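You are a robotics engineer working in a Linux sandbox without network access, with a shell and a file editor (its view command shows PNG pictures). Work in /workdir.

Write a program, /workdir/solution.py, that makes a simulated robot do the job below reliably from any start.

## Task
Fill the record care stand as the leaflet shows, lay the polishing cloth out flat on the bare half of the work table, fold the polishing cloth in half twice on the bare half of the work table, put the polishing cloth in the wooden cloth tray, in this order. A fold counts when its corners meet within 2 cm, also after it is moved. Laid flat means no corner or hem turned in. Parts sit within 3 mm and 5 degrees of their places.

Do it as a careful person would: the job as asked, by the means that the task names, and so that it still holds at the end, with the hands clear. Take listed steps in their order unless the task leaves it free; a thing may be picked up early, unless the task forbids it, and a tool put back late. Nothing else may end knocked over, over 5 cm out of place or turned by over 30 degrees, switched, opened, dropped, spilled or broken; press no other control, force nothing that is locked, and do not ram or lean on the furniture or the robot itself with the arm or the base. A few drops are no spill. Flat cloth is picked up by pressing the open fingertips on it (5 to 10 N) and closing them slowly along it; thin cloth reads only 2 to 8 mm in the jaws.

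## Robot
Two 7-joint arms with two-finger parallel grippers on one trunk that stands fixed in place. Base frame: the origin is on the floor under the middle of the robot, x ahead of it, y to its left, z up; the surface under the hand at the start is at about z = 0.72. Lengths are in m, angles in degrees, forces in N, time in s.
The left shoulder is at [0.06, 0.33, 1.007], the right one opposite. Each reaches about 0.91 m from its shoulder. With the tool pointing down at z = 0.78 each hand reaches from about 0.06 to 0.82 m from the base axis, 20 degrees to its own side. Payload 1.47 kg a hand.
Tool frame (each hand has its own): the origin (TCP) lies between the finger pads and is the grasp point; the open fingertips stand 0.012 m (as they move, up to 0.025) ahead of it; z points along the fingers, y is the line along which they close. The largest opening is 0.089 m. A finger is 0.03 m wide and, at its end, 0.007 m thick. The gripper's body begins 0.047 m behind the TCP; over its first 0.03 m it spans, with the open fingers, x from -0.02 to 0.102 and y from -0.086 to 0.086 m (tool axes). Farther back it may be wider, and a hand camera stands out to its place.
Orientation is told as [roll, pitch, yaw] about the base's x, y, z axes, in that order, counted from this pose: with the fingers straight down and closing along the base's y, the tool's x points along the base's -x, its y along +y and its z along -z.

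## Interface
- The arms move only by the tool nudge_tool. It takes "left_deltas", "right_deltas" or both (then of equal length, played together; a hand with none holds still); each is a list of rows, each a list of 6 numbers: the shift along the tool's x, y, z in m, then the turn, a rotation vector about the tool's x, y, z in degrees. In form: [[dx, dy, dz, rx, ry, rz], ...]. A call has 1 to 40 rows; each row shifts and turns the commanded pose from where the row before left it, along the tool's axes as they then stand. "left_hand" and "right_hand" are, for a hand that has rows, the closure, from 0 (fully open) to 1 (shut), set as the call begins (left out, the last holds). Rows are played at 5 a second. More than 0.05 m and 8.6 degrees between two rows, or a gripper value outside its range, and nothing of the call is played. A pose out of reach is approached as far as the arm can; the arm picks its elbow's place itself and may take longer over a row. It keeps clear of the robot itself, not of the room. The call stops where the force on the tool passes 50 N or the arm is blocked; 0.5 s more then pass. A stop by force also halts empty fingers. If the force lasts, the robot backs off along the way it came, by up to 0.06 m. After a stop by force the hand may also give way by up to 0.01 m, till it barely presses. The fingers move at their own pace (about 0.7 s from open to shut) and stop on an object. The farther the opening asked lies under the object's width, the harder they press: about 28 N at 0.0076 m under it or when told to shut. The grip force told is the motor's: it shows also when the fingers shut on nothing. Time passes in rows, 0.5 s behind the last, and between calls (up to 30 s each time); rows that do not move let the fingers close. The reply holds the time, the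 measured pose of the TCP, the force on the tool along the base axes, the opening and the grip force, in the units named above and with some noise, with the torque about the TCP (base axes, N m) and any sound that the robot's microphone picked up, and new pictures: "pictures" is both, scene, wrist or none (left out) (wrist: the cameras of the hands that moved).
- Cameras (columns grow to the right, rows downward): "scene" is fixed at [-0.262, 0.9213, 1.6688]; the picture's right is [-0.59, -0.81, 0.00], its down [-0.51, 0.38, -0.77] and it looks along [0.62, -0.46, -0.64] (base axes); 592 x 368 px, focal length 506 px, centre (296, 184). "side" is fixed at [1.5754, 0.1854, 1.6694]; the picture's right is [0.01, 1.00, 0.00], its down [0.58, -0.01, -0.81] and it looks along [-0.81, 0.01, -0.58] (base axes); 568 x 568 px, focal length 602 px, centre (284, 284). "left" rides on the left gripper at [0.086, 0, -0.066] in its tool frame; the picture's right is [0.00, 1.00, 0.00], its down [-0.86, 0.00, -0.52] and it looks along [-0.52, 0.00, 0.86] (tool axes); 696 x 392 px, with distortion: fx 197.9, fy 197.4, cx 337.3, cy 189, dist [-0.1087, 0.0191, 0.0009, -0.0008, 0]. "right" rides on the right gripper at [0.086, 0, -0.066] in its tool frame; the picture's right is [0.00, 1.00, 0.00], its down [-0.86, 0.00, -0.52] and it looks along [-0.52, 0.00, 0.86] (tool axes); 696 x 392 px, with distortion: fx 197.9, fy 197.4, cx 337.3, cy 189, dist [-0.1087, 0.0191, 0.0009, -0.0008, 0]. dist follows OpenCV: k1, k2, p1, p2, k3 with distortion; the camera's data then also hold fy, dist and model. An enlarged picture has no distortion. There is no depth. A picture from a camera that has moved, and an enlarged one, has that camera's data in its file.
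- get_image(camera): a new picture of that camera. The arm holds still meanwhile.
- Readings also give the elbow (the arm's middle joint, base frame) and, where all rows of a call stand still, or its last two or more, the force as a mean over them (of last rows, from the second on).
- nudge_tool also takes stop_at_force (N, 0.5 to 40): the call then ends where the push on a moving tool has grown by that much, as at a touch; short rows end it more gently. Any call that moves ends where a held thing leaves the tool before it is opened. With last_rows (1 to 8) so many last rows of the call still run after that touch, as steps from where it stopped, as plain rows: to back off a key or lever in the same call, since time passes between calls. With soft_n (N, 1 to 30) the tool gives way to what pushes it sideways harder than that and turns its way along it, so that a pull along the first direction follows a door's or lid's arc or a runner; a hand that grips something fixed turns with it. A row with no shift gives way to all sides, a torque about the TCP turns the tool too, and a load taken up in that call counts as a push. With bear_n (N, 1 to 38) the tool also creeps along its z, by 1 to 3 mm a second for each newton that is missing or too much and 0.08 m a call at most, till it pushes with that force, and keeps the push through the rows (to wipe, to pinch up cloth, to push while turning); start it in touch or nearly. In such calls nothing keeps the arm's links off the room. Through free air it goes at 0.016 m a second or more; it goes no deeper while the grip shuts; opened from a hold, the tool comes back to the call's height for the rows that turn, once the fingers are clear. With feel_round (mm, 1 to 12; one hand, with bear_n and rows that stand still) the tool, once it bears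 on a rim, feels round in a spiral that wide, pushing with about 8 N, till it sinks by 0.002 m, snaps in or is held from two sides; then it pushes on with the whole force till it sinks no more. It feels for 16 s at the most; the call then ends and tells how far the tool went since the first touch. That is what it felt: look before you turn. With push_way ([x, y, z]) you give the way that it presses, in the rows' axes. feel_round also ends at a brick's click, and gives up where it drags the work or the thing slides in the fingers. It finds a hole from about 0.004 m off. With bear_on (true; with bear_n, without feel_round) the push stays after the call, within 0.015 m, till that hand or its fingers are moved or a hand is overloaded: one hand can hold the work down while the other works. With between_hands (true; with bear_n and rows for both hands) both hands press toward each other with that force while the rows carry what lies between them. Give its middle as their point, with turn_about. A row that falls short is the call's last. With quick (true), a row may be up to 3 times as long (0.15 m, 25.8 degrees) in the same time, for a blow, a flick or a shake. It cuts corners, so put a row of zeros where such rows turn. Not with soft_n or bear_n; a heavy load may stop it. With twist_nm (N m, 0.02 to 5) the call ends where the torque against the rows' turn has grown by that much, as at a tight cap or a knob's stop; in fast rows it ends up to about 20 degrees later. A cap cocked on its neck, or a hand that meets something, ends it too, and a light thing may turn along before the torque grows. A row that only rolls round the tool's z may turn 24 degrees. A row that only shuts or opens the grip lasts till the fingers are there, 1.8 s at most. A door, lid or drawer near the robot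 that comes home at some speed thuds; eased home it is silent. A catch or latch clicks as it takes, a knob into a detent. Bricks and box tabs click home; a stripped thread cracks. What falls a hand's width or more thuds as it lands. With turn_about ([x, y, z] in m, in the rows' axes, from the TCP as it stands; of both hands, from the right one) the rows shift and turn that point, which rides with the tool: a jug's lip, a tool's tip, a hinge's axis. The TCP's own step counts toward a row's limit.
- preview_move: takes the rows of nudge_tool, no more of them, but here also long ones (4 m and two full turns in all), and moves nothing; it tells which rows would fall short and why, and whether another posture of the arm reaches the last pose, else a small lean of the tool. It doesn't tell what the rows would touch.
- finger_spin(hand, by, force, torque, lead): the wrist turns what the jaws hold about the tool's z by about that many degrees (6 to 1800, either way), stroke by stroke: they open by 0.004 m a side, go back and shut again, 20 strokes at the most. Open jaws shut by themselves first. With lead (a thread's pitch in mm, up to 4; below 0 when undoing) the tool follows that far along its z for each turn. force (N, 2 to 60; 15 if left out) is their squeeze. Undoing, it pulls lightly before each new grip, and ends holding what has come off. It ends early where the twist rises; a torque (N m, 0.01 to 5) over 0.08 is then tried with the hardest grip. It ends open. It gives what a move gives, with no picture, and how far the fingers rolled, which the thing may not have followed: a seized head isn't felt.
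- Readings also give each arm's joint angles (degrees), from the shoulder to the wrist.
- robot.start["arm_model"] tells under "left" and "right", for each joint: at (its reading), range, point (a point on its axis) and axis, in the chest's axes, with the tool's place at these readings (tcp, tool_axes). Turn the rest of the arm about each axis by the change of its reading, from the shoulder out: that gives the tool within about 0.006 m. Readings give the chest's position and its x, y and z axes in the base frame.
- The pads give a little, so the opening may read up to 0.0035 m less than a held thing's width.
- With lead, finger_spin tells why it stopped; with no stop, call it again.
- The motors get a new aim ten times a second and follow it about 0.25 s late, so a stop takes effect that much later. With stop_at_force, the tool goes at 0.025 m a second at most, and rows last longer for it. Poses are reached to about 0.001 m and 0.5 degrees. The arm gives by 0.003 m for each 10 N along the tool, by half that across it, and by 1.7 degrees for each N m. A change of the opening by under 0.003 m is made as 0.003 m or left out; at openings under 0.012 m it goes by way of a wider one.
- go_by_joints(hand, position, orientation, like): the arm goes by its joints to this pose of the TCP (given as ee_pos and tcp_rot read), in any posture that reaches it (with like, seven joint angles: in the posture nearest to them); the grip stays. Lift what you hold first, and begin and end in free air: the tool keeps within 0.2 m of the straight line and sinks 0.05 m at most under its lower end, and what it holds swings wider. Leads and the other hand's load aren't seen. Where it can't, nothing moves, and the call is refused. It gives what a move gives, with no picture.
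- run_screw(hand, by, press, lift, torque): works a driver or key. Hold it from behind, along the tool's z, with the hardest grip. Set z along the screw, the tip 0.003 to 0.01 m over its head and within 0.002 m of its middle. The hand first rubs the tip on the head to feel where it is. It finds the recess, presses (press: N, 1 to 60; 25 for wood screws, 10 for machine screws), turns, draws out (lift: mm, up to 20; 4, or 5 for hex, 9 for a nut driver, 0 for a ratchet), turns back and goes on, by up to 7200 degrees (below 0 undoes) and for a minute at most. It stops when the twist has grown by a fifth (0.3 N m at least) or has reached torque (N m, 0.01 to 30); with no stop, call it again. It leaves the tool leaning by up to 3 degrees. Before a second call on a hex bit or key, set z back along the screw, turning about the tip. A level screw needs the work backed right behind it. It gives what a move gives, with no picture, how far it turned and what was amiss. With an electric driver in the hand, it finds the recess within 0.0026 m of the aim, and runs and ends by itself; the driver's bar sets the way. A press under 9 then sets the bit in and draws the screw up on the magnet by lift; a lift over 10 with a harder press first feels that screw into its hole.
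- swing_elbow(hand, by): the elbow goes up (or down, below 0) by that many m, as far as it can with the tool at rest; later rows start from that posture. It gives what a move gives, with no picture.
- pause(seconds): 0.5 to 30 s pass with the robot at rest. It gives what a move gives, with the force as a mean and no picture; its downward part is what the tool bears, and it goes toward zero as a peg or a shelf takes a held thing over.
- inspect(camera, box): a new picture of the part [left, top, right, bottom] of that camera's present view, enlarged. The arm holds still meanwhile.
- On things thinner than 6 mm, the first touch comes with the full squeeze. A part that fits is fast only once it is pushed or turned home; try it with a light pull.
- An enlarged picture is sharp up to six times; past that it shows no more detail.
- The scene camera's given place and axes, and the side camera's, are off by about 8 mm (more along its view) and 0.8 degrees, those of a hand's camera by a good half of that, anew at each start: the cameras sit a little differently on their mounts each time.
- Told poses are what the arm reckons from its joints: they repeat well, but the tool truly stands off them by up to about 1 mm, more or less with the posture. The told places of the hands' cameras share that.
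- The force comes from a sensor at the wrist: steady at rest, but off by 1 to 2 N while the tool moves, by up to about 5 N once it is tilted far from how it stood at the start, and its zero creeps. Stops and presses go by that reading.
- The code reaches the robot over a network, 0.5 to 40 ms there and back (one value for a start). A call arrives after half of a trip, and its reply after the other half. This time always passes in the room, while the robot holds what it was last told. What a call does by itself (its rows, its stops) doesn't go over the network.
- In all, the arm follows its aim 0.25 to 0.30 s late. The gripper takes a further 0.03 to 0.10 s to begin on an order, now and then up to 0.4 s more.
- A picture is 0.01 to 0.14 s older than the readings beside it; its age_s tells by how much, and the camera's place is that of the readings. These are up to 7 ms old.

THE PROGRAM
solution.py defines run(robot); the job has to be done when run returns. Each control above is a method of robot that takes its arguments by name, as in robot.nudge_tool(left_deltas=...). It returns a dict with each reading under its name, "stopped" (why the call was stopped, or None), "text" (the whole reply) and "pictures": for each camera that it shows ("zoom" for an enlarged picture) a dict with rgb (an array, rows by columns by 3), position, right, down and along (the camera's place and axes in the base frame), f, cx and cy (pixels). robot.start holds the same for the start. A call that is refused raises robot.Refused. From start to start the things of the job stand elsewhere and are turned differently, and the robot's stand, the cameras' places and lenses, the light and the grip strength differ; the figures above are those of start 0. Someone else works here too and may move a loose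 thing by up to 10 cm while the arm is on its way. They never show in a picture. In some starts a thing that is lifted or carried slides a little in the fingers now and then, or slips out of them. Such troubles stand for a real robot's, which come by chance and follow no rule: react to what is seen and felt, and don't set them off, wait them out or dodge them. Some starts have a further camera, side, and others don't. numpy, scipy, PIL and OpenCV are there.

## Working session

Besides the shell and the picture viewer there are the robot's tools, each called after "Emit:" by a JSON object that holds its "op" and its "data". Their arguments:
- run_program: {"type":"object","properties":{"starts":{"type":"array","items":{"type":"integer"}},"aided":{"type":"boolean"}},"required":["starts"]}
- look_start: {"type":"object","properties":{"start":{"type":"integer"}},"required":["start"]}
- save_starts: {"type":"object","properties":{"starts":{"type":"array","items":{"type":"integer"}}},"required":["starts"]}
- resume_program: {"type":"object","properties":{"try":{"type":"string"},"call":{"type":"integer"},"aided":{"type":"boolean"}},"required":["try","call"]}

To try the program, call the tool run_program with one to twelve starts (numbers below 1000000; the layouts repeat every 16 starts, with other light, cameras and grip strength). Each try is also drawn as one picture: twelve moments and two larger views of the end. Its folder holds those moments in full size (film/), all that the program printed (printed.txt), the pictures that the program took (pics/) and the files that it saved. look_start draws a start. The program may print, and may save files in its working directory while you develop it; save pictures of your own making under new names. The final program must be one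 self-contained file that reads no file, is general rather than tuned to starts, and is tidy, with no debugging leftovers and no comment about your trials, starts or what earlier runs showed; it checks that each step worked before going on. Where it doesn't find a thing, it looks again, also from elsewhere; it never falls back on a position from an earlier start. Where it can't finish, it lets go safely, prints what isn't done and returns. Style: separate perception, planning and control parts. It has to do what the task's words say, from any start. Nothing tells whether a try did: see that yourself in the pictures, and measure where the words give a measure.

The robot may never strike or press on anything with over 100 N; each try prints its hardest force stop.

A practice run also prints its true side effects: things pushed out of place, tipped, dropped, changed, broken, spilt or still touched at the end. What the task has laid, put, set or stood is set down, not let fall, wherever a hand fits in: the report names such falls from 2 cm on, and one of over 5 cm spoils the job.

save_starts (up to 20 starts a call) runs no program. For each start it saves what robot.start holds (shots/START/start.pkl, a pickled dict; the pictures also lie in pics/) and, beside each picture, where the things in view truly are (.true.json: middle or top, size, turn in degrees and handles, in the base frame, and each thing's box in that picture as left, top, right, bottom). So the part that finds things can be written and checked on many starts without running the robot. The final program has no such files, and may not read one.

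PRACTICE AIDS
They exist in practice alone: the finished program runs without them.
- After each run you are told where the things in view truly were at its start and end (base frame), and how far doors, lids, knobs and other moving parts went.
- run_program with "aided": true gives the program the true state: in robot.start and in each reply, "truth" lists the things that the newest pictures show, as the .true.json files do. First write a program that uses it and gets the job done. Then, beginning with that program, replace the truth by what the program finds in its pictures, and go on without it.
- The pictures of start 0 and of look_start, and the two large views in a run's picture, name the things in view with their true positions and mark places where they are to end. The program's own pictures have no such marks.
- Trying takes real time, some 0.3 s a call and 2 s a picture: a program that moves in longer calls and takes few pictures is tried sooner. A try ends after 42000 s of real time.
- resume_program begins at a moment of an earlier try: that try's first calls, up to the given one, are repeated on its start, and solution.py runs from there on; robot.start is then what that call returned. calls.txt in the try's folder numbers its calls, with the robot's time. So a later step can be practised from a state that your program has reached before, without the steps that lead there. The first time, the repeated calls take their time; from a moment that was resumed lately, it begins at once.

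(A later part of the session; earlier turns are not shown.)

```bash
cd /workdir && cat src/g_control.py src/z_run.py xp.py xq.py e1.py build.py dbg.py ll.sh lq.sh show.py
```

```text
# ======================================================================================
# Control: moving the hands and taking pictures
# ======================================================================================

class Setback(Exception):
    """A step didn't work, but may work when it is tried again."""


class Unfinished(Exception):
    """The job can't be carried on."""


class Rig:
    """The robot, with its latest readings. Poses are in the base frame."""

    def __init__(self, robot):
        self.robot = robot
        self.readings = dict(robot.start)
        self.lenses = robot.start["pictures"]
        self.cameras = {name: Camera() for name in self.lenses}

    def call(self, control, **arguments):
        reply = getattr(self.robot, control)(**arguments)
        self.readings.update(reply)
        return reply

    def pose(self, side):
        return Pose(self.readings[f"{side}_ee_pos"], tool_axes(*self.readings[f"{side}_tcp_rot"]))

    def gap(self, side):
        return self.readings[f"{side}_finger_gap"]

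    def force(self, side):
        return np.array(self.readings[f"{side}_wrist_force"])

    def move(self, paths, speed=0.2, gaps=None, rest=2, **options):
        """Moves each hand of paths through its waypoints (as many for each), starting and ending gently.
        gaps are openings to take as the move begins. Returns why the move was stopped, or None."""
        tracks = {side: [self.pose(side), *path] for side, path in paths.items()}
        legs = np.max([[max(np.linalg.norm(b.at - a.at) * 5 / speed, np.linalg.norm(a.turn_to(b)) / 7.5) + 1e-6
                        for a, b in zip(track, track[1:])] for track in tracks.values()], axis=0)
        marks = np.r_[0, np.cumsum(legs)]
        count = int(np.ceil(marks[-1])) + (2 if marks[-1] > 1 else 0)
        paces = np.minimum(np.minimum(np.arange(count) + 1, count - np.arange(count)) / 3, 1)
        places = np.interp(np.cumsum(paces) / paces.sum() * marks[-1], marks, np.arange(len(marks)))
        rows = {}
        for side, track in tracks.items():
            legs_reached = np.minimum(places.astype(int), len(track) - 2)
            poses = [track[0], *(track[leg].toward(track[leg + 1], place - leg) for leg, place in zip(legs_reached, places))]
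            rows[side] = [[*map(float, a.local(b.at)), *map(float, a.turn_to(b))] for a, b in zip(poses, poses[1:])]
        stopped = self.play({side: rows[side] + [[0.0] * 6] * rest for side in rows}, gaps, **options)
        if not stopped and any(np.linalg.norm(self.pose(side).at - path[-1].at) > 0.02 for side, path in paths.items()):
            return "the arm fell short of its goal"
        return stopped

    def play(self, rows, gaps=None, **options):
        closures = {f"{side}_hand": float(np.clip(1 - gap / WIDEST_GAP, 0, 1)) for side, gap in (gaps or {}).items()}
        for first in range(0, len(next(iter(rows.values()))), 40):
            deltas = {f"{side}_deltas": side_rows[first:first + 40] for side, side_rows in rows.items()}
            stopped = self.call("nudge_tool", **deltas, **closures, **options)["stopped"]
            if stopped:
                return stopped
            closures = {}
        return None

    def hold(self, sides, rows=2, gap=None, **options):
        """Keeps the hands still for some rows, while their fingers go to the opening gap if one is given."""
        return self.play({side: [[0.0] * 6] * rows for side in sides}, None if gap is None else dict.fromkeys(sides, gap), **options)

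    def settle(self, side, goal):
        """Takes out what is left sideways between the hand and a goal that it has nearly reached."""
        for _ in range(3):
            if apart(self.pose(side).at, goal.at) < 0.0006:
                break
            self.move({side: [goal]}, speed=0.05, rest=1)

    def take_posture(self, side, position, yaw):
        """Goes by the joints to a pose in free air, with the elbow up and the last joint on its outer side."""
        joints = [0, 0, 0, 90, 0, 90, -135]
        self.call("go_by_joints", hand=side, position=position, orientation=[0, 0, yaw], like=joints)

    def look(self, name, points=None):
        """A view from a camera, enlarged to the given points, or of all that it sees."""
        lens = self.lenses[name]
        size = np.array(lens["rgb"].shape[1::-1])
        low, high = np.zeros(2), size
        if points is not None:
            camera = (self.pose(name).carrying(HAND_CAMERA) if name in SIDES
                      else Pose(lens["position"], np.c_[lens["right"], lens["down"], lens["along"]]))
            seen = camera.local(points)
            pixels = seen[:, :2] / np.maximum(seen[:, 2:], 0.02)
            squared = np.minimum((pixels ** 2).sum(axis=1, keepdims=True), 4.0)
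            k1, k2 = lens.get("dist", (0, 0))[:2]
            pixels = np.clip(pixels * (1 + k1 * squared + k2 * squared ** 2) * lens["f"] + [lens["cx"], lens["cy"]], 0, size)
            half = size / 2 * np.clip((np.ptp(pixels, axis=0) / size).max(), 0.17, 1.0)
            middle = np.clip((pixels.min(axis=0) + pixels.max(axis=0)) / 2, half, size - half)
            low, high = middle - half, middle + half
        picture = self.call("inspect", camera=name, box=[int(round(edge)) for edge in (*low, *high)])["pictures"]["zoom"]
        hands = [Body(hand_shape(self.gap(side), side != name), self.pose(side).at, self.pose(side).axes) for side in SIDES]
        return View(picture, self.cameras[name], hands)
def run(robot):
    rig = Rig(robot)
    rig.move({"right": [Pose(PARKED["right"][0], tool_axes(0, 0, PARKED["right"][1]))]})
    rig.take_posture("left", *PARKED["left"])
    StandWork(rig).fill()
# ---- experiment helpers (dev only) ----
import os as _os, pickle as _pk, re as _re
START = int(_re.search(r'start(\d+)', _os.getcwd()).group(1))
_init = Rig.__init__
def _init2(self, robot):
    f = '/workdir/cache/lens%d.pkl' % START
    if 'scene' in robot.start.get('pictures', {}) and 'left' in robot.start['pictures']:
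        _pk.dump(robot.start['pictures'], open(f, 'wb'))
    else:
        robot.start['pictures'] = _pk.load(open(f, 'rb')) if _os.path.exists(f) else _pk.load(open('/workdir/shots/%d/start.pkl' % START, 'rb'))['pictures']
    _init(self, robot)
    _RIG[0] = self
    t = robot.start.get('truth')
    if t: _TRUTH.update({x['name']: x for x in (t['things'] if isinstance(t, dict) else t)})
Rig.__init__ = _init2
def true_corners():
    c = _TRUTH['polishing cloth']; k = np.array(c['own_corners'])
    0 and log('  TRUE corners', (k * 1000).round().astype(int).tolist(), 'open', c['lies_open'], 'top', c['top_z'], 'sides', np.linalg.norm(k - np.roll(k, 1, 0), axis=1) * 1000)
    return k
def snap(rig, cam, pts, name):
    v = rig.look(cam, pts); im = v.rgb[..., ::-1].astype(np.uint8).copy()
    if 'polishing cloth' in _TRUTH:
        for i, u in enumerate(v.project(true_corners())):
            u = tuple(int(x) for x in np.clip(u, -999, 9999)); cv2.circle(im, u, 3, (0, 0, 255), 1); cv2.putText(im, str(i), (u[0] + 4, u[1] - 4), 0, .4, (255, 0, 0), 1)
    cv2.imwrite('s%03d_%s.png' % (_N[0], name), im); return v
def P(x, y, z, roll=0, pitch=0, yaw=0): return Pose([x, y, z], tool_axes(roll, pitch, yaw))
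def overhead(rig, c, name, side='left', h=0.36, half=0.19):
    c = at_height(c, TABLE_Z); goal = look_pose(side, c + [-0.12, 0, h], c, 40); now = rig.pose(side)
    up = Pose(at_height(now.at, max(now.at[2], 0.9)), now.axes)
    rig.move({side: [up, *between(side, up, goal)]}); return snap(rig, side, around(c, half), name)
def xpose(s, x, y, z, pitch=0, yaw=90):
    return within_reach(s, Pose([x, y, max(z, 0.745)], turned([0, np.radians(pitch), 0]) @ tool_axes(0, 0, yaw * SIDES[s])))
def pinch(rig, goals, gap=0.055, bear=7):
    S = list(goals)
    up = {s: Pose(at_height(rig.pose(s).at, max(rig.pose(s).at[2], 0.82)), rig.pose(s).axes) for s in S}
    rig.move({s: [up[s], Pose(at_height(g.at, 0.82), g.axes), Pose(at_height(g.at, 0.76), g.axes)] for s, g in goals.items()}, gaps=dict.fromkeys(S, gap), rest=0)
    rig.move({s: [Pose(at_height(g.at, 0.7425), g.axes)] for s, g in goals.items()}, 0.05, rest=1)
    rig.hold(S, 2, bear_n=bear); rig.hold(S, 2, 0.0, bear_n=bear)
    if max(rig.gap(s) for s in S) > 0.003: rig.hold(S, 2, 0.0, bear_n=3)
def park_right(rig): 
    now = rig.pose('right'); rig.move({'right': [Pose(at_height(now.at, max(now.at[2], 0.85)), now.axes), P(0.42, -0.25, 0.95, yaw=-70)]})
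def touch(rig, goals, gap=0.02, bear=5):
    S = list(goals)
    up = {s: Pose(at_height(rig.pose(s).at, max(rig.pose(s).at[2], 0.80)), rig.pose(s).axes) for s in S}
    rig.move({s: [up[s], Pose(at_height(g.at, 0.80), g.axes), Pose(at_height(g.at, 0.765), g.axes)] for s, g in goals.items()}, gaps=dict.fromkeys(S, gap), rest=0)
    rig.move({s: [Pose(at_height(g.at, 0.7212 + fingertip_reach(gap)), g.axes)] for s, g in goals.items()}, 0.05, rest=1)
    rig.hold(S, 2, bear_n=bear)
def shift(rig, sides, d, speed=0.06, **k):
    return rig.move({s: [rig.pose(s).shifted(np.array(d))] for s in sides}, speed, **k)
def sidepose(s, q, theta=42, psi=0):
    axes = turned([np.radians(-SIDES[s] * theta), 0, 0]) @ tool_axes(0, 0, -SIDES[s] * psi)
    return Pose(np.array(q) - 0.024 * axes[:, 2], axes)
def side_posture(rig, s, pose):
    rpy = Rotation.from_matrix(pose.axes @ FINGERS_DOWN).as_euler('xyz', degrees=True)
    rig.call('go_by_joints', hand=s, position=[float(x) for x in pose.at], orientation=[float(x) for x in rpy], like=[0, 5, 0, 135, 50, 60, 130])
    log(rig.readings[s + '_joint angles'])
def flat_axes(s, el, az, roll):
    k = SIDES[s]; return about_up(k * (90 - az)) @ turned([np.radians(-k * (90 - el)), 0, 0]) @ tool_axes(0, 0, 180 + k * roll)
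def flatpose(s, q, el, az, roll, gap=0.0):
    """q: middle of the lower pad's tip line"""
    axes = flat_axes(s, el, az, roll); n = SIDES[s] * axes[:, 1]
    return Pose(np.array(q) + n * gap / 2 - fingertip_reach(gap) * axes[:, 2], axes)
def posture(rig, s, pose, like):
    rpy = Rotation.from_matrix(pose.axes @ FINGERS_DOWN).as_euler('xyz', degrees=True)
    rig.call('go_by_joints', hand=s, position=[float(x) for x in pose.at], orientation=[float(x) for x in rpy], like=like)
    log(rig.readings[s + '_joint angles'])
RUN = int(_re.search(r'runs/(\d+)', _os.getcwd()).group(1))
# ---- cloth experiment helpers (dev only) ----
def dev_bench(rig, fresh=True):
    f = '/workdir/cache/bench%d.pkl' % START
    if fresh:
        rig.move({"right": [RESTING['right']]})
        rig.take_posture("left", *PARKED["left"])
        sw = StandWork(rig); sw.search = lambda *a: True; sw.find_stand()
        b = Bench(rig, sw.board); b.survey()
        _pk.dump((b.board.at, b.board.axes, b.frame.at, b.frame.axes, b.tray.at, b.tray.axes, b.width, rig.cameras['left'].mount, rig.cameras['left'].gains), open(f, 'wb'))
        t = _TRUTH.get('wooden cloth tray') or _TRUTH.get('tray')
        log('bench', (b.frame.at - b.board.at) * 1000, round(heading(b.frame.axes[:, 0]), 2), 'w %.3f' % b.width, 'tray', t and ((b.tray.at - (t.get('top') or t['centre'])) * 1000, b.tray.yaw - t['yaw'] - 90))
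    else:
        d = _pk.load(open(f, 'rb')); b = Bench(rig, Body(BOARD, d[0], d[1])); b.frame = Pose(d[2], d[3]); b.tray = Body(TRAY, d[4], d[5]); b.width = d[6]
        rig.cameras['left'].mount, rig.cameras['left'].gains = d[7:9]
    _BENCH[0] = b
    return b
_BENCH = [None]
def tc():
    c = _TRUTH.get('polishing cloth')
    if not c: return None
    k = _BENCH[0].frame.local(np.array(c['own_corners']))
    log('  TRUE', (k * 1000).round().astype(int).tolist(), 'open', c['lies_open'], 'top %.0f' % (c['top_z'] * 1000 - 720), 'sides', np.linalg.norm(k - np.roll(k, 1, 0), axis=1) * 1000)
    return k
def planpic(view, o, name, polys=(), dots=()):
    im = o.plan.of(view, view.rgb)[..., ::-1].astype(np.uint8)[::-1, ::-1].copy(); n = len(im) - 1
    U = lambda p: tuple(n - int(round(x)) for x in ((np.asarray(p) - o.middle - o.plan.cells[0, 0]) / o.plan.step)[1::-1])
    for p in o.points[::4]: cv2.circle(im, U(p), 0, (255, 0, 255), -1)
    for poly in polys: cv2.polylines(im, [np.array([U(p) for p in poly])], True, (0, 0, 255), 1)
    for p in dots: cv2.drawMarker(im, U(p), (255, 255, 0), cv2.MARKER_CROSS, 9)
    k = tc()
    for i, p in enumerate([] if k is None else k): cv2.circle(im, U(p), 3, (255, 0, 0), 1); cv2.putText(im, str(i), (U(p)[0] + 4, U(p)[1] - 4), 0, .45, (255, 0, 0), 1)
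    cv2.imwrite('s%03d_%s.png' % (_N[0], name), im[170:-180, 120:-120])
_VIEW = [None]
_oi = Outline.__init__
def _oi2(self, views, *a, **k): _oi(self, views, *a, **k); self.view = views[0]
Outline.__init__ = _oi2
def _report(self, o, sq):
    cs = sq.world(CORNERS * HALF); sg = side_gaps(o, sq, (CLOTH_SIDE,) * 2) * 1000
    log('  SEEN area %.2f' % (o.area / CLOTH_SIDE ** 2), 'sq', sq.at[:2] * 1000, '%.1f' % heading(sq.axes[:, 0]), 'sides', sg.min(1), sg.max(1), 'corners', o.gap(cs) * 1000, 'hems', [bool(open_hem(o, e)) for e in (180, 0)], 'flat', is_flat(o, sq))
    planpic(o.view, o, 'state', [cs])
ClothWork.report = _report
_ss = side_spike
def side_spike(o, held):
    r = _ss(o, held); log('  spikes', [((p[:2] * 1000).round(), round(a), round(apart(p, held) * 1000)) for p, d, a in o.spikes()], r and r[0] * 1000)
    planpic(o.view, o, 'kite', dots=[r[0]] if r else []); return r

def state(c, size, name, height=0.004):
    o = c.observe(height=height); f = fit_oblong(o, size); sg = side_gaps(o, f, size) * 1000
    log('  SEEN', name, 'area %.2f' % (o.area / CLOTH_SIDE ** 2), f.at[:2] * 1000, '%.1f' % heading(f.axes[:, 0]), 'sides', sg.min(1), sg.max(1))
    planpic(o.view, o, name, [f.world(CORNERS * [*size, 0] / 2)]); k = _BENCH[0].frame.local(np.array(_TRUTH['polishing cloth']['own_corners'])); log('  MEET %.0f' % (1000 * np.linalg.norm(k[:, None] - k, axis=2).max())); return f
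def peek(rig, name):
    b = _BENCH[0]; snap(rig, 'side' if 'side' in rig.lenses else 'scene', b.frame.world([[x, y, z] for x in (0.05, 0.3) for y in (-0.13, 0.13) for z in (0, .17)]), name)
    k = tc(); log('  MEET %.0f' % (1000 * np.linalg.norm(k[:, None] - k, axis=2).max()), 'reach', [np.linalg.norm(k - b.tip(s), axis=1) * 1000 for s in b.holding])
ClothWork.peek = lambda self, name: peek(self.rig, name)
def jaws(rig, name, sides=BOTH):
    for s in sides: snap(rig, s, rig.pose(s).world([[x, y, z] for x in (0, 0.03) for y in (-0.05, 0.05) for z in (-0.015, 0.07)]), name + '_' + s)
    tc()

def run(robot):
    rig = Rig(robot); b = dev_bench(rig, False)
    c = ClothWork(rig, b)
    for y in (0.125, 0.04):
        b.press({'left': [0.068, y, 0]}); b.move({'left': [rig.pose('left').shifted(UP * 0.05)]}, 0.15, rest=0)
        f = state(c, (HALF, CLOTH_SIDE), 'pressed')
    b.shift_cloth(f, Pose([0.175, 0, 0], about_up(94))); f = state(c, (CLOTH_SIDE, HALF), 'turned')
import glob,sys
# build.py final | build.py [extra files...]
parts=[open(f).read().strip('\n') for f in sorted(glob.glob('/workdir/src/*.py'))]
text='\n\n\n'.join(parts)+'\n'
if sys.argv[1:]!=['final']:
    for f in sys.argv[1:]: text+='\n\n'+open(f).read()
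    text+=open('/workdir/dbg.py').read()
open('/workdir/solution.py','w').write(text); compile(text,'solution.py','exec'); print(len(text.splitlines()),'lines')


# ---- development logging (not part of the final file) ----
import time as _time, pickle as _pickle, traceback as _tb
np.set_printoptions(precision=1, suppress=True, linewidth=200)
_T0 = _time.time(); _LOG = []; _N = [0]; _RIG = [None]; _TRUTH = {}; _LAST = ['']
def log(*a):
    with open('log.txt', 'a') as f: print('%5.1f' % (_RIG[0].readings['time'] if _RIG[0] else 0), *a, file=f)
def _draw(view, bs, name):
    im = view.rgb[..., ::-1].astype(np.uint8).copy()
    for b in bs:
        m = EdgeMatches(view, b, [o for o in bs if o is not b], 0.001)
        for u, w in zip(view.project(b.world(m.points)), m.weights): cv2.circle(im, tuple(int(x) for x in np.round(u)), 1, (0, 255, 0) if w > .3 else (255, 0, 255), -1)
    cv2.imwrite('d%03d_%s.png' % (_N[0], name), im)
_call = Rig.call
def _logged(self, control, **a):
    _RIG[0] = self; r = _call(self, control, **a); _N[0] += 1
    t = r.get('truth')
    if t: _TRUTH.update({x['name']: x for x in (t['things'] if isinstance(t, dict) else t)})
    if control == 'inspect':
        _pickle.dump((r['pictures']['zoom'], a['camera'], self.cameras[a['camera']].mount, self.cameras[a['camera']].gains, {s: (self.pose(s).at, self.pose(s).axes, self.gap(s)) for s in SIDES}, dict(_TRUTH)), open('v%03d.pkl' % _N[0], 'wb'))
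        log('#%d look' % _N[0], a['camera'])
    else:
        sides = [s for s in SIDES if s + '_deltas' in a or a.get('hand') == s]
        log('#%d' % _N[0], control[:5], len(a.get('left_deltas') or a.get('right_deltas') or []), {k: (round(v, 2) if isinstance(v, float) else v) for k, v in a.items() if 'deltas' not in k and k != 'push_way'} or '',
            *['%s %s %s gap %.1f g%.0f F%s' % (s[0], self.pose(s).at * 1000, np.array(self.readings[s + '_tcp_rot']), self.gap(s) * 1000, self.readings[s + '_grip_force'], self.force(s)) for s in sides], ('STOP ' + r['stopped'][:60]) if r.get('stopped') else '')
        _LAST[0] = r.get('text', '')
        if 'feel_round' in a or 'sound' in r and r['sound']: log('   ', r['text'][:300].replace('\n', ' '), r.get('sound'))
    return r
Rig.call = _logged
_move = Rig.move
def _moved(self, *a, **k):
    r = _move(self, *a, **k)
    if r and 'fell short' in r: log('   SHORT', _LAST[0][:260].replace('\n', ' '), self.readings['left_joint angles'], self.readings['right_joint angles'])
    return r
Rig.move = _moved
def _wrap(cls, name, after=None):
    f = getattr(cls, name)
    def g(self, *a, **k):
        name in ('recheck', 'search') or log('>', name, *[x.name for x in a if isinstance(x, Part)])
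        try: r = f(self, *a, **k)
        except Setback as e: log('< SETBACK', name, e); raise
        if after: after(self, r, *a)
        return r
    setattr(cls, name, g)
def _err(name, body):
    t = _TRUTH.get(name)
    return (body.middle - t['centre']) * 1000 if t else None
def _after_stand(self, r):
    log('mount', self.rig.cameras['left'].mount * 1000, 'stand', _err('record care stand', self.stand), round(self.stand.yaw, 2))
_wrap(StandWork, 'find_stand', _after_stand)
for _n in ('find_part', 'pick', 'insert', 'put_in', 'back_off'): _wrap(StandWork, _n)
_wrap(StandWork, 'recheck', lambda self, r, part, body, *a: log('  recheck', None if r is None else ((r.at - body.at) * 1000, _err(part.name, r))))
_wrap(StandWork, 'search', lambda self, r, parts, views: log('  search', [p.name.split()[-1] + ':' + ('seated' if p in self.seated else str(_err(p.name, self.loose[p])) if p in self.loose else 'LOST') for p in parts]))
_ns = StandWork.note_slide
def _note_slide(self, view):
    load = self.load; was = load.as_seen; e = self.seat(load.part).put(self.rig.pose(self.side).carrying(was)); seen, merit = self.seen_in_hand(view, e, self.things())
    _ns(self, view)
    log('  slide', 'TAKEN' if load.as_seen is not was else '', (seen.at - was.at) * 1000, was.turn_to(seen), 'ev0 %.2f unmoved %.2f fit %.2f' % (load.merit, evidence(view, e, self.things()), merit), 'stand ev %.2f' % evidence(view, fit(self.stand, view, [e, *self.other_parts()]), [e, *self.other_parts()]))
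StandWork.note_slide = _note_slide
for _n in ('draw_out', 'spread_from_held', 'lay_by_near_hem', 'lay_by_far_hem', 'pull_in', 'fold', 'put_away'):
    if hasattr(ClothWork, _n): _wrap(ClothWork, _n)
_run = run
def run(robot):
    try: _run(robot)
    except Exception: log(_tb.format_exc()); print(_tb.format_exc()[-200:])
    log('done real %.0f' % (_time.time() - _T0))
#!/bin/bash
date; grep -hv " look \|File\|\^\^" runs/$1*/log.txt | sed -e "s/ F\[[^]]*\]//g" -e "s/'[a-z]*_hand': [0-9.]*,\? \?//g" -e 's/  */ /g; s/\. / /g; s/nudge //; s/{} //' | cut -c1-${2:-200}
#!/bin/bash
# lq.sh run [filter-regex] -> cloth log without plain moves
for d in runs/$1*; do echo "== $d"; sed -n '/ bench \|TRUE\|> /,$p' $d/log.txt | grep -v " look \|File\|\^\^\|^    " | grep "${2:-STOP\|SHORT\|SETBACK\|TRUE\|SEEN\|spikes\| > \|done\|Error\|bench\|hand': 1.0, 'bear}" | sed -e "s/array(//g; s/'[a-z]*_hand': [0-9.]*,\? \?//g; s/ F\[[^]]*\]//g" -e 's/  */ /g; s/\. / /g; s/\.\]/]/g' | cut -c1-${3:-210}; done
import sys,glob,cv2,numpy as np,os
# show.py runprefix height [name filters] -> v/a.png of s*.png
a=sys.argv[1:]; H=int(a[1]) if len(a)>1 else 330
runs=sorted(glob.glob('runs/'+a[0]+'*')) if a and a[0]!='-' else sorted(glob.glob('runs/*'))[-1:]
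rows=[];W=1800
for run in runs:
    rows.append([]);w=0
    for f in sorted(glob.glob(run+'/s[0-9]*.png')):
        if len(a)>2 and not any(k in os.path.basename(f) for k in a[2:]): continue
        i=cv2.imread(f); i=cv2.resize(i,(int(i.shape[1]*H/i.shape[0]),H),interpolation=cv2.INTER_AREA)
        cv2.putText(i,run.split('start')[1]+':'+os.path.basename(f)[1:-4],(3,12),0,0.42,(255,255,255),1)
        if w+i.shape[1]>W: rows.append([]);w=0
        rows[-1].append(i);w+=i.shape[1]
rows=[np.hstack(r) for r in rows if r];W=max(r.shape[1] for r in rows)
cv2.imwrite('v/a.png',np.vstack([np.pad(r,((0,0),(0,W-r.shape[1]),(0,0))) for r in rows]))
```

```bash
cd /workdir && ./ll.sh 030 170 | tail -32; ./ll.sh 031 170 | head -20; ls runs/030_start8/*.png runs/031_start8/*.png runs/032_start8/*.png; python show.py 03[012] 300
```

```text
132.6 #18 6 r [519.4 16.6 749.5] [ 0.1 0.1 -90.1] gap 0.0 g20 
133.6 #19 2 {'bear_n': 4} r [519.5 16.5 746.1] [ 0.1 0.1 -90.1] gap 0.0 g20 
136.5 #20 12 {'bear_n': 4} l [638.6 275.9 745.1] [ 0.3 -0.5 89.7] gap 0.0 g20 r [638.3 16.5 745.6] [ 0.2 0.1 -90.1] gap 0.0 g20 
137.8 #21 4 l [638.6 276.1 793.4] [ 0.3 -0.5 89.7] gap 0.0 g21 r [637.7 15.6 792.6] [ 0 0.1 -90.2] gap 0.0 g20 
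141.8 #22 17 r [ 359.5 -357.9 1051.9] [ -0.1 -0.1 -50.2] gap 0.0 g20 
145.8 #23 17 l [ 520.3 147.8 1069.3] [-0.3 3.5 -0.3] gap 0.0 g20 
145.8 SEEN area 0.99 sq [180 -1.1] 0.0 sides [-2 -3.7 -4 -9 ] [15 6.1 17.6 2.6] corners [ 3.6 9.6 5.9 17.3] hems [True, False] flat False
145.8 TRUE [[28, -155, 3], [46, 155, 1], [338, 150, 1], [338, -149, 1]] open 0.97 top 16 sides [310 310.6 292.1 299 ]
145.8 > fold_once
150.7 #25 21 l [549.5 273.5 773.4] [ 0.1 0.1 89.7] gap 65.9 g0 r [548.1 17 774.3] [ 0.1 -0.1 -90 ] gap 65.9 g0 
152.6 #26 7 l [550.1 273.2 742.9] [ 0.1 0.1 90.2] gap 65.9 g0 r [550.2 17 742.5] [ 0.1 -0.1 -90 ] gap 65.9 g0 
153.6 #27 2 {'bear_n': 7} l [551.1 273.2 740.2] [ 0.1 0 90.2] gap 66.8 g1 r [550.9 17.5 740.8] [ 0.1 -0.1 -89.9] gap 66.8 g2 
159.3 #28 2 {'bear_n': 7} l [552.3 273.7 745.4] [-0.2 0 90.1] gap 2.8 g8 r [551.2 19.3 745.8] [ 0.2 0 -90.1] gap 2.4 g7 
162.9 #29 15 l [649.4 272.2 894.3] [ 0.2 0.1 90 ] gap 2.8 g8 r [649.1 17.2 892.9] [ -0.4 0 -90.1] gap 2.4 g7 
167.0 #30 18 l [433 275.2 745.2] [-45.1 -0.1 89.6] gap 2.8 g8 r [433.4 20.1 745.2] [ 45.1 0.1 -90.2] gap 2.4 g7 
168.2 #31 2 l [433.6 275 746.5] [-45.2 0 89.7] gap 17.6 g0 r [434.1 20.3 746.8] [ 45.2 0.1 -90.3] gap 18.1 g0 
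170.6 #32 8 l [387.6 275.1 807 ] [-45.1 0 89.6] gap 18.1 g0 r [388.4 20.6 807.5] [ 45 0.1 -90.2] gap 18.3 g0 
174.2 #33 15 r [ 359.3 -359.6 1049.9] [ 0.2 0.1 -49.9] gap 18.3 g0 
174.9 #34 19 l [388.1 275.2 808.4] [-45.1 0 89.6] gap 0.0 g22 
174.9 SHORT time: 174.9 left_ee_pos: [0.3881, 0.2752, 0.8084] left_tcp_rot: [-45.1, 0.0, 89.6] left_wrist_force: [0.2, -0.2, 0.2] left_wrist_torque: [0.03, 0.02, 0.02] le
174.9 Traceback (most recent call last):
 try: _run(robot)
 c.fold_once(sq); f = state(c, (HALF, CLOTH_SIDE), 'fold1')
 o = c.observe(height=height); f = fit_oblong(o, size); sg = side_gaps(o, f, size) * 1000
 self.bring_camera(eye, [0.145, 0, 0], yaw)
 self.travel({"left": pose}, 0.16, {"left": 0.0})
 self.move({side: [path[round(k * (len(path) - 1) / (longest - 1))] for k in range(longest)] for side, path in paths.items()},
 0.22, gaps, 1)
 raise Setback(stopped)
<run_path>.Setback: the arm fell short of its goal

174.9 done real 1576
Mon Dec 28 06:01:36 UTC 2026
168.2 #1 2 l [433.7 274.9 746.4] [-45.2 0 89.7] gap 17.6 g0 r [434.1 20.3 746.9] [ 45.2 0.1 -90.3] gap 18.1 g0 
171.8 #2 10 l [415.9 274.3 814.7] [ 0 -0.1 89.5] gap 18.1 g0 r [415.3 20.6 814.3] [ 0 -0.1 -90.4] gap 18.3 g0 
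175.3 #3 15 r [ 360.4 -361.4 1049.3] [ 0 0.2 -50 ] gap 18.3 g0 
179.2 #4 17 l [ 531.5 146.8 1078.3] [-0.1 -2.8 0.1] gap 0.0 g22 
179.2 SEEN fold1 area 0.49 [129.7 3.8] -0.8 sides [-2 -3.6 -1.8 -5.4] [13.5 2.9 3.5 -0.7]
179.2 TRUE [[203, -150, 1], [201, 164, 2], [207, 157, 1], [206, -147, 1]] open 0.49 top 24 sides [ 4.2 314 9.3 304 ]
179.2 > fold_again
182.0 #6 10 l [515.7 150.9 775.2] [ 0.1 -0.1 -1 ] gap 64.0 g0 
184.0 #7 7 l [515 150.1 745 ] [ 0.1 -0.1 -0.9] gap 64.0 g0 
184.9 #8 2 {'bear_n': 7} l [515.2 150.2 741.6] [ 0.1 -0.1 -0.9] gap 64.4 g1 
190.7 #9 2 {'bear_n': 7} l [516.2 149.2 746.2] [-0.2 -0.4 -1.2] gap 2.8 g8 
193.6 #10 12 l [516.6 149.8 912 ] [ 0.4 0.3 -1.2] gap 2.8 g8 
197.6 #11 17 l [429.3 206.3 923.9] [ 0.1 0.3 90 ] gap 2.8 g8 
202.5 #12 22 l [531 207 747.2] [40 -0.2 89.7] gap 3.2 g9 
203.9 #13 2 l [531.2 206.7 747.1] [40 -0.2 89.7] gap 25.6 g0 
206.4 #14 10 l [560.2 206.8 818.3] [ 0 -0.1 89.8] gap 25.2 g0 
207.4 #15 2 r [ 359.8 -359.2 1050.1] [ 0.2 -0.2 -50.1] gap 18.3 g0 
211.3 #16 17 l [ 530 146.6 1078.9] [-0.1 -3.2 -0.1] gap 0.0 g20 
211.3 SEEN fold2 area 0.27 [97.2 46.4] 3.1 sides [-24 -13.1 -3.4 -2.2] [1 5.5 1.3 1.5]
runs/030_start8/film.png
runs/030_start8/s003_state.png
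runs/030_start8/s024_state.png
runs/031_start8/film.png
runs/031_start8/s005_fold1.png
runs/031_start8/s017_fold2.png
runs/031_start8/s030_tray.png
runs/032_start8/film.png
runs/032_start8/s003_fold1.png
runs/032_start8/s011_turned.png
runs/032_start8/s016_pinched.png
runs/032_start8/s018_hang.png
runs/032_start8/s020_laid.png
runs/032_start8/s026_fold2.png
```

View /workdir/v/a.png

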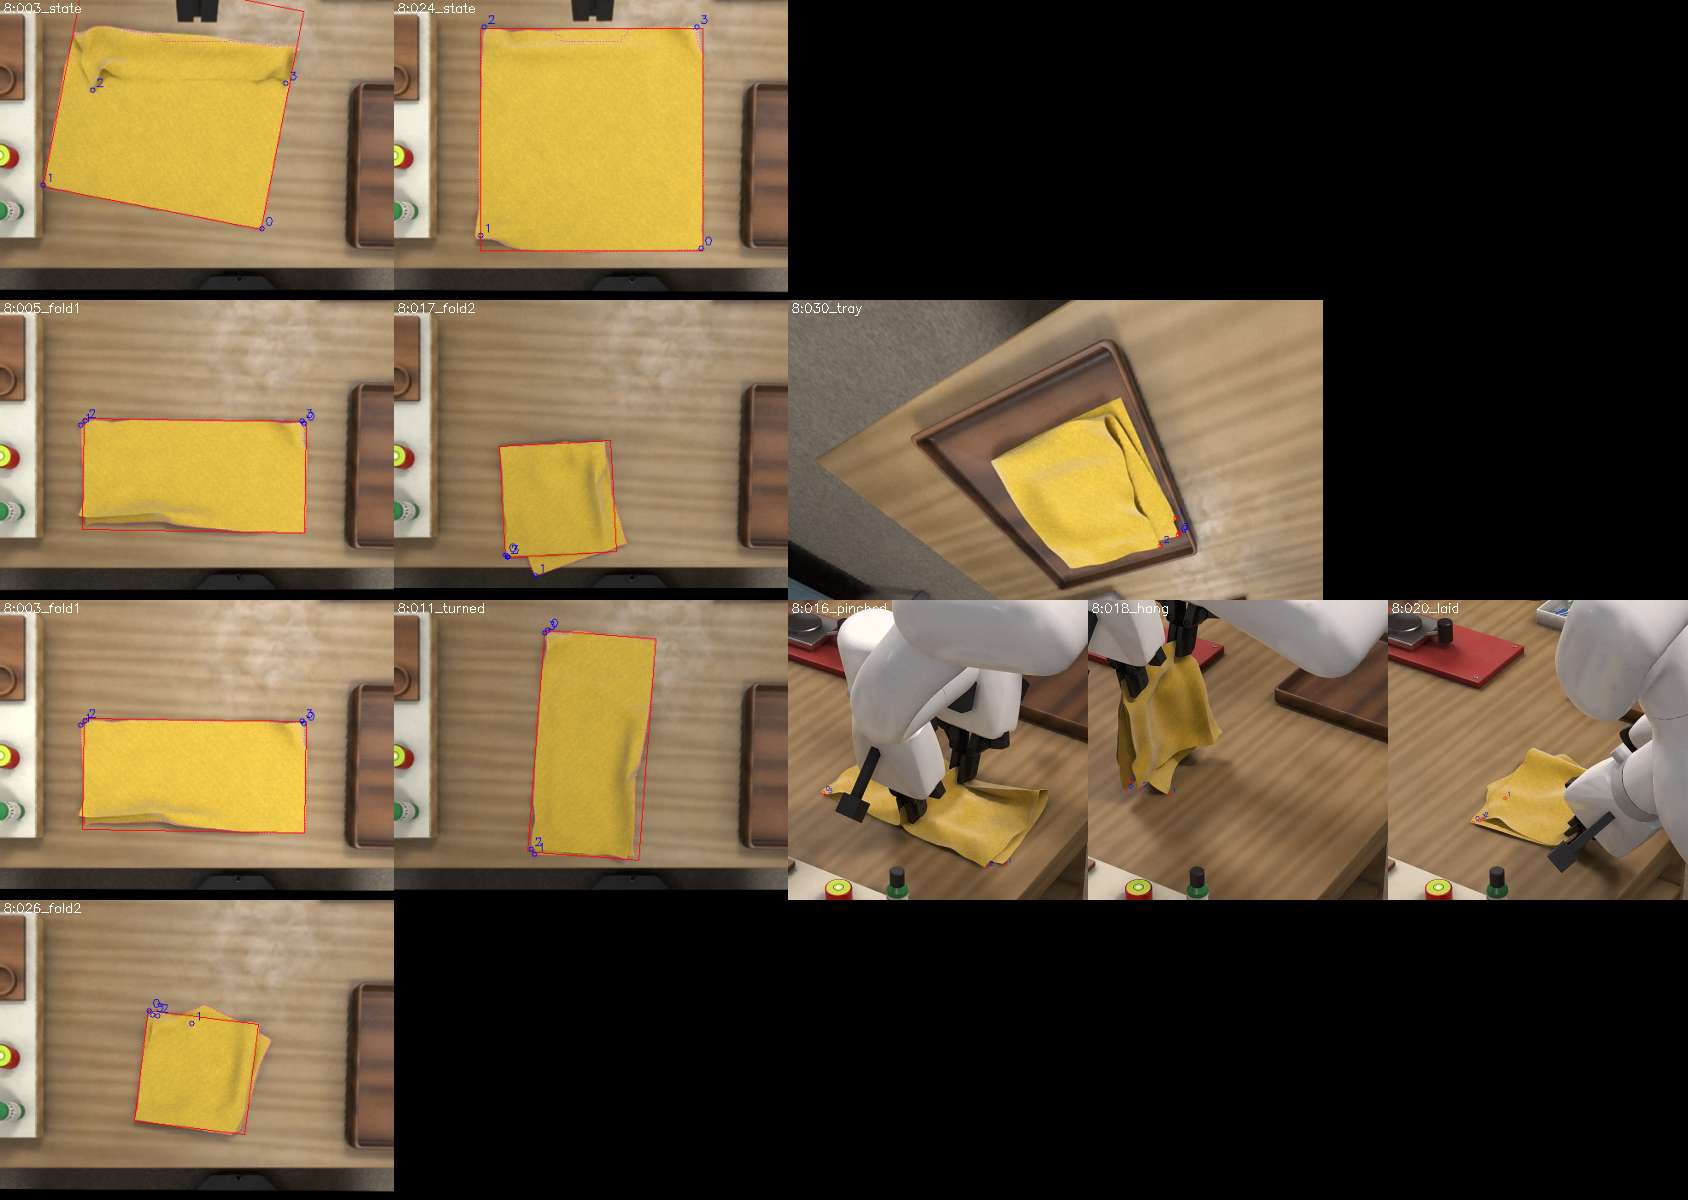

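```bash
cd /workdir && cat src/e_plan.py src/d_cloth.py && cat runs/032_start8/calls.txt | tail -28 | cut -c1-120
```

```text
# ======================================================================================
# Planning: what the arms reach, how to take a part and which way to go
# ======================================================================================

ARM_LENGTH = 0.638
WRIST_LENGTH = 0.247


def stretch(side, pose):
    """How far the arm has to stretch from its shoulder for a pose of the tool."""
    along = pose.axes[:, 2]
    wrist = pose.at - WRIST_LENGTH * along - SHOULDERS[side]
    return float(np.hypot(wrist @ along, np.linalg.norm(np.cross(wrist, along)) - 0.076))


def tool_yaw(axes):
    return heading(axes[:, 1]) - 90.0


def wrist_turn(side, pose):
    """The tool's yaw, counted outward from the line of the arm. The last joint's stop lies at zero."""
    return (SIDES[side] * (tool_yaw(pose.axes) - heading(pose.at - SHOULDERS[side])) + 20.0) % 360.0 - 20.0


def reachable(side, pose):
    return stretch(side, pose) < ARM_LENGTH and 12 <= wrist_turn(side, pose) <= 215


def is_cramped(side, pose):
    """Whether the wrist is so near the shoulder that the elbow is at its stop."""
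    return np.linalg.norm(pose.at - WRIST_LENGTH * pose.axes[:, 2] - SHOULDERS[side]) < 0.215


def within_reach(side, pose):
    """The pose, with the fingers leaning away from the shoulder, or toward it, as much as the arm needs to get there."""
    hinge = np.cross(unit(at_height(pose.at - SHOULDERS[side], 0)), UP) * (-1 if is_cramped(side, pose) else 1)
    for lean in range(0, 61):
        leaned = Pose(pose.at, turned(hinge * np.radians(lean)) @ pose.axes)
        if stretch(side, leaned) < ARM_LENGTH - 0.004 and not is_cramped(side, leaned):
            break
    return leaned


def yaw_for(side, point, turn):
    """The tool's yaw that has the wrist turned by so much at a point."""
    return heading(point - SHOULDERS[side]) + SIDES[side] * turn


def look_pose(side, eye, target, yaw):
    """A pose of the tool that has its camera at eye, and target in the part of the picture that the gripper leaves free."""
    ahead = np.degrees(np.arctan2((target - eye) @ about_up(yaw)[:, 0], eye[2] - target[2]))
    axes = tool_axes(0, np.clip(14.0 - ahead, -30, 15), yaw)
    return within_reach(side, Pose(eye - axes @ HAND_CAMERA.at, axes))


def clearances(points, obstacles):
    """The least distance of the points from each obstacle."""
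    return np.array([obstacle.distance(points).min() for obstacle in obstacles])


def between(side, start, goal, spacing=0.03):
    """Poses from start (left out) to goal, along which the wrist doesn't pass its stop."""
    swing = SIDES[side] * (wrist_turn(side, goal) - wrist_turn(side, start))
    swing += wrapped(heading(goal.at - SHOULDERS[side]) - heading(start.at - SHOULDERS[side]))
    unswung = Pose(goal.at, about_up(-swing) @ goal.axes)
    count = 1 + int(max(np.linalg.norm(goal.at - start.at) / spacing, abs(swing) / 15))
    poses = [(share, start.toward(unswung, share)) for share in np.linspace(0, 1, count + 1)[1:]]
    return [Pose(pose.at, about_up(share * swing) @ pose.axes) for share, pose in poses]


def route(side, start, goal, skin, obstacles, margin):
    """Waypoints up, across and down, as low as keeps the skin (points in the tool's frame) off the obstacles."""
    for floor in np.arange(min(start.at[2], goal.at[2]), 1.1, 0.008):
        ends = [Pose(at_height(pose.at, max(pose.at[2], floor)), pose.axes) for pose in (start, goal)]
        across = [ends[0], *between(side, *ends)]
        if all(clearances(pose.world(skin), obstacles).min() > margin for pose in across):
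            break
    return [*across, goal]


@dataclass
class Grasp:
    """pose is the tool's pose relative to the part; width is the part's width between the fingers."""
    pose: Pose
    width: float

    @property
    def opening(self):
        return self.width + 0.014

    @property
    def release(self):
        return self.width + 0.006


def grasp_choices(part):
    """All the ways to take an upright part from above, each with a cost for being less sure."""
    for rank, (width, height) in enumerate(part.holds):
        for pitch in (0, -4, -8, -12, -16, -20, -25, 8, 16):
            lean = np.radians(abs(pitch))
            for yaw in range(0, 360, 6) if part.is_round else (90, 270):
                axes = tool_axes(0, pitch, yaw)
                for shift in part.shifts or (0.0,):
                    pad = np.array([0, shift, height + 0.016 * np.sin(lean) + 0.005 * np.cos(lean)])
                    at = pad - axes[:, 2] * (fingertip_reach(width) - 0.005)
                    yield Grasp(Pose(at, axes), width), 4 * rank + 0.4 * abs(pitch) + 150 * abs(shift)


def plan_grasp(side, part, origin, destination, obstacles):
    """The grasp that leaves the hand the most room both where the part is and where it goes, or None."""
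    skins, best, least = {}, None, np.inf
    wanted = np.array([0.003 if obstacle.shape is STAND else 0.011 for obstacle in obstacles])
    choices = [(grasp, cost + 0.02 * abs(wrist_turn(side, destination.carrying(grasp.pose)) - 45))
               for grasp, cost in grasp_choices(part)]
    for grasp, cost in sorted(choices, key=lambda choice: choice[1]):
        if cost >= least:
            break
        ends = [origin.carrying(grasp.pose), destination.carrying(grasp.pose)]
        if not all(reachable(side, end.shifted(UP * rise)) for end in ends for rise in (0, 0.05)):
            continue
        if grasp.width not in skins:
            skins[grasp.width] = [hand_shape(gap).skin(0.009) for gap in (grasp.opening, grasp.release)]
        rooms = np.array([clearances(np.vstack([end.world(skin), end.world(skin) + UP * 0.025]), obstacles)
                          for end, skin in zip(ends, skins[grasp.width])])
        cost += (0.3 * (1000 * np.maximum(wanted - rooms, 0)) ** 2).sum()
        if rooms.min() > -0.001 and cost < least:
            best, least = grasp, cost
    return best
# ======================================================================================
# Perception: the table's edge, the tray and the cloth
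# ======================================================================================

def find_table_edge(view, board):
    """A frame on the table's near edge beside the board, with its x into the table, or None."""
    plan = Plan(Pose(at_height(board.world([-0.15, -0.3, 0]), TABLE_Z), board.axes), 0.3, 0.002)
    wood = plan.of(view, 2 * view.tones[..., 0] - view.tones[..., 2])
    known = ndimage.binary_erosion(plan.known(view), iterations=3)
    rise = known * ndimage.gaussian_filter(wood, (1, 2), order=(1, 0))
    rows, columns = np.arange(len(rise)), np.flatnonzero(known.sum(axis=0) > 60)[::3]
    if len(columns) < 30:
        return None
    slopes = np.arange(-0.3, 0.301, 0.01)
    lines = np.round(rows[:, None, None] + slopes[:, None] * (columns - len(rise) // 2)).astype(int)
    merits = np.percentile(rise[np.clip(lines, 0, len(rise) - 1), columns], 40, axis=-1)
    if merits.max() < 0.03:
        return None
    near = np.clip(lines[np.unravel_index(merits.argmax(), merits.shape)] + np.arange(-2, 3)[:, None], 0, len(rise) - 1)
    weights = np.maximum(rise[near, columns], 0) ** 2
    points = plan.cells[near, columns]
    slope, offset = np.polyfit(points[..., 1].ravel(), points[..., 0].ravel(), 1, w=np.sqrt(weights).ravel())
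    return plan.frame.carrying(Pose([offset, 0, 0], about_up(-np.degrees(np.arctan(slope)))))


def fit_tray(view, guess):
    """The tray as the view shows it near a guess, or None."""
    guesses = [Body(TRAY, guess.at, guess.axes @ about_up(turn)) for turn in range(-5, 6)]
    return locate([view], guesses, 0.014, (), 0.35)


def find_tray(view, edge):
    """The tray, as a dark square on the table, or None."""
    plan = Plan(edge.carrying(Pose([0.42, -0.25, 0.012])), 0.5, 0.005)
    redness = view.tones[..., 0] - 1.5 * view.tones[..., 1]
    pose = find_pattern(view, redness, plan, lambda deep, wide, _: (deep < 0.113) & (wide < 0.113))
    return pose and fit_tray(view, pose)


def yellowness(view):
    """How yellow each pixel is, in a measure by which wood and all greys are alike."""
    red, green, blue = np.moveaxis(np.log(cv2.GaussianBlur(view.rgb, (0, 0), 1.0) + 4.0), -1, 0)
    return (green - blue) + 2 * (green - red)


class Outline:
    """What all the views show as covered by the cloth, at some height over the bench and in the bench's frame."""

    def __init__(self, views, bench, height=0.0015):
        self.middle = np.array([0.16, 0.0, 0.0])
        self.plan = Plan(bench.carrying(Pose(self.middle + UP * height)), 0.42, 0.0012)
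        seen, bare = False, False
        for view in views:
            tint, known = self.plan.of(view, yellowness(view)), self.plan.known(view)
            if known.any():
                seen, bare = seen | known, bare | (known & (tint < np.percentile(tint[known], 25) + 0.22))
        covered = np.broadcast_to(seen & ~bare, self.plan.cells.shape[:2]).astype(np.uint8)
        covered = cv2.morphologyEx(covered, cv2.MORPH_CLOSE, np.ones((3, 3), np.uint8))
        contours = cv2.findContours(covered, cv2.RETR_EXTERNAL, cv2.CHAIN_APPROX_NONE)[0]
        contour = max(contours, key=cv2.contourArea, default=np.zeros((1, 1, 2), np.int32))
        inside = cv2.drawContours(np.zeros_like(covered), [contour], 0, 1, cv2.FILLED)
        self.area = float(inside.sum()) * self.plan.step ** 2
        self.is_whole = bool((seen | ~ndimage.binary_dilation(inside, iterations=2)).all())
        self.centre = self.middle + (self.plan.cells[inside > 0].mean(axis=0) if self.area else 0)
        self.gaps = self.plan.step * (cv2.distanceTransform(1 - inside, cv2.DIST_L2, 5) - cv2.distanceTransform(inside, cv2.DIST_L2, 5))
        self.points = self.evenly_spaced(self.middle + self.plan.cells[contour[:, 0, 1], contour[:, 0, 0]])
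        ahead = np.roll(self.points, -5, axis=0) - np.roll(self.points, 5, axis=0)
        self.normals = unit(np.cross(ahead, UP))
        if ((self.points - self.centre) * self.normals).sum() < 0:
            self.points, self.normals = self.points[::-1], -self.normals[::-1]

    @staticmethod
    def evenly_spaced(points):
        """Points 1 mm apart along a closed line."""
        points = ndimage.gaussian_filter1d(points, 1.0, axis=0, mode="wrap")
        lengths = np.r_[0, np.cumsum(np.linalg.norm(np.diff(points, axis=0), axis=1))]
        return np.c_[tuple(np.interp(np.arange(0, lengths[-1] + 1e-4, 0.001), lengths, values) for values in points.T)]

    def gap(self, points):
        """How far each point lies outside the outline; below zero inside it."""
        cells = (np.atleast_2d(points) - self.middle - self.plan.cells[0, 0]) / self.plan.step
        return ndimage.map_coordinates(self.gaps, cells[:, :2].T, order=1, mode="nearest")

    def spikes(self, arm=25):
        """The outline's outward corners, the sharpest first: each as its place, the way inward and its angle."""
        before, after = (unit(np.roll(self.points, shift, axis=0) - self.points) for shift in (arm, -arm))
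        angles = np.degrees(np.arctan2(np.cross(after, before)[:, 2], (after * before).sum(axis=1))) % 360
        sharpest = np.flatnonzero((angles == ndimage.minimum_filter1d(angles, 2 * arm + 1, mode="wrap")) & (angles < 140))
        return [(self.points[k], unit(before[k] + after[k]), angles[k]) for k in sharpest[np.argsort(angles[sharpest])]]


def fit_oblong(outline, size):
    """The pose of an oblong of this size (along its x and y) that has as much of the outline on its sides as can be."""
    half, best, most = np.array(size) / 2, None, -np.inf
    places = np.arange(-0.1, 0.1001, 0.002)[:, None]
    for yaw in np.arange(-45, 45, 1.5):
        axes = about_up(yaw)
        points, normals = (outline.points[::4] - outline.centre) @ axes, outline.normals[::4] @ axes
        shift, merit = np.zeros(3), 0.0
        for k in (0, 1):
            facing = np.where(np.abs(normals[:, k]) > 0.96, np.sign(normals[:, k]), np.nan)
            merits = (np.abs(points[:, k] - places - facing * half[k]) < 0.004).sum(axis=1)
            merits = merits - 0.5 * (np.abs(points[:, k] - places) > half[k] + 0.008).sum(axis=1)
            shift[k], merit = places[merits.argmax(), 0], merit + merits.max()
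        if merit > most:
            best, most = Pose(outline.centre + axes @ shift, axes), merit

    def residuals(change):
        pose = best.carrying(Pose([*change[:2], 0], about_up(change[2])))
        misses = np.abs(pose.local(outline.points)[:, :2]) - half
        return misses.max(axis=1), np.ones(len(misses))

    for scale in (0.003, 0.002):
        change = solve(lambda change: (residuals(change)[0] / scale, residuals(change)[1]), np.array([0.005, 0.005, 2.0]), 1.0)
        best = best.carrying(Pose([*change[:2], 0], about_up(change[2])))
    return best
78 179.2 s nudge_tool
79 179.3 s inspect
80 180.2 s nudge_tool
81 181.2 s nudge_tool
82 181.2 s inspect
83 184.2 s nudge_tool
84 185.9 s nudge_tool
85 186.9 s nudge_tool
86 190.6 s nudge_tool
87 192.0 s nudge_tool
88 192.9 s nudge_tool
89 197.1 s nudge_tool
90 197.1 s inspect
91 205.8 s nudge_tool
92 208.6 s nudge_tool
93 209.5 s nudge_tool
94 215.3 s nudge_tool
95 215.3 s inspect
96 219.1 s nudge_tool
97 219.1 s inspect
98 223.3 s nudge_tool
99 223.3 s inspect
100 224.5 s nudge_tool
101 227.1 s nudge_tool
102 229.0 s nudge_tool
103 236.4 s nudge_tool
104 244.9 s nudge_tool
105 244.9 s inspect
```

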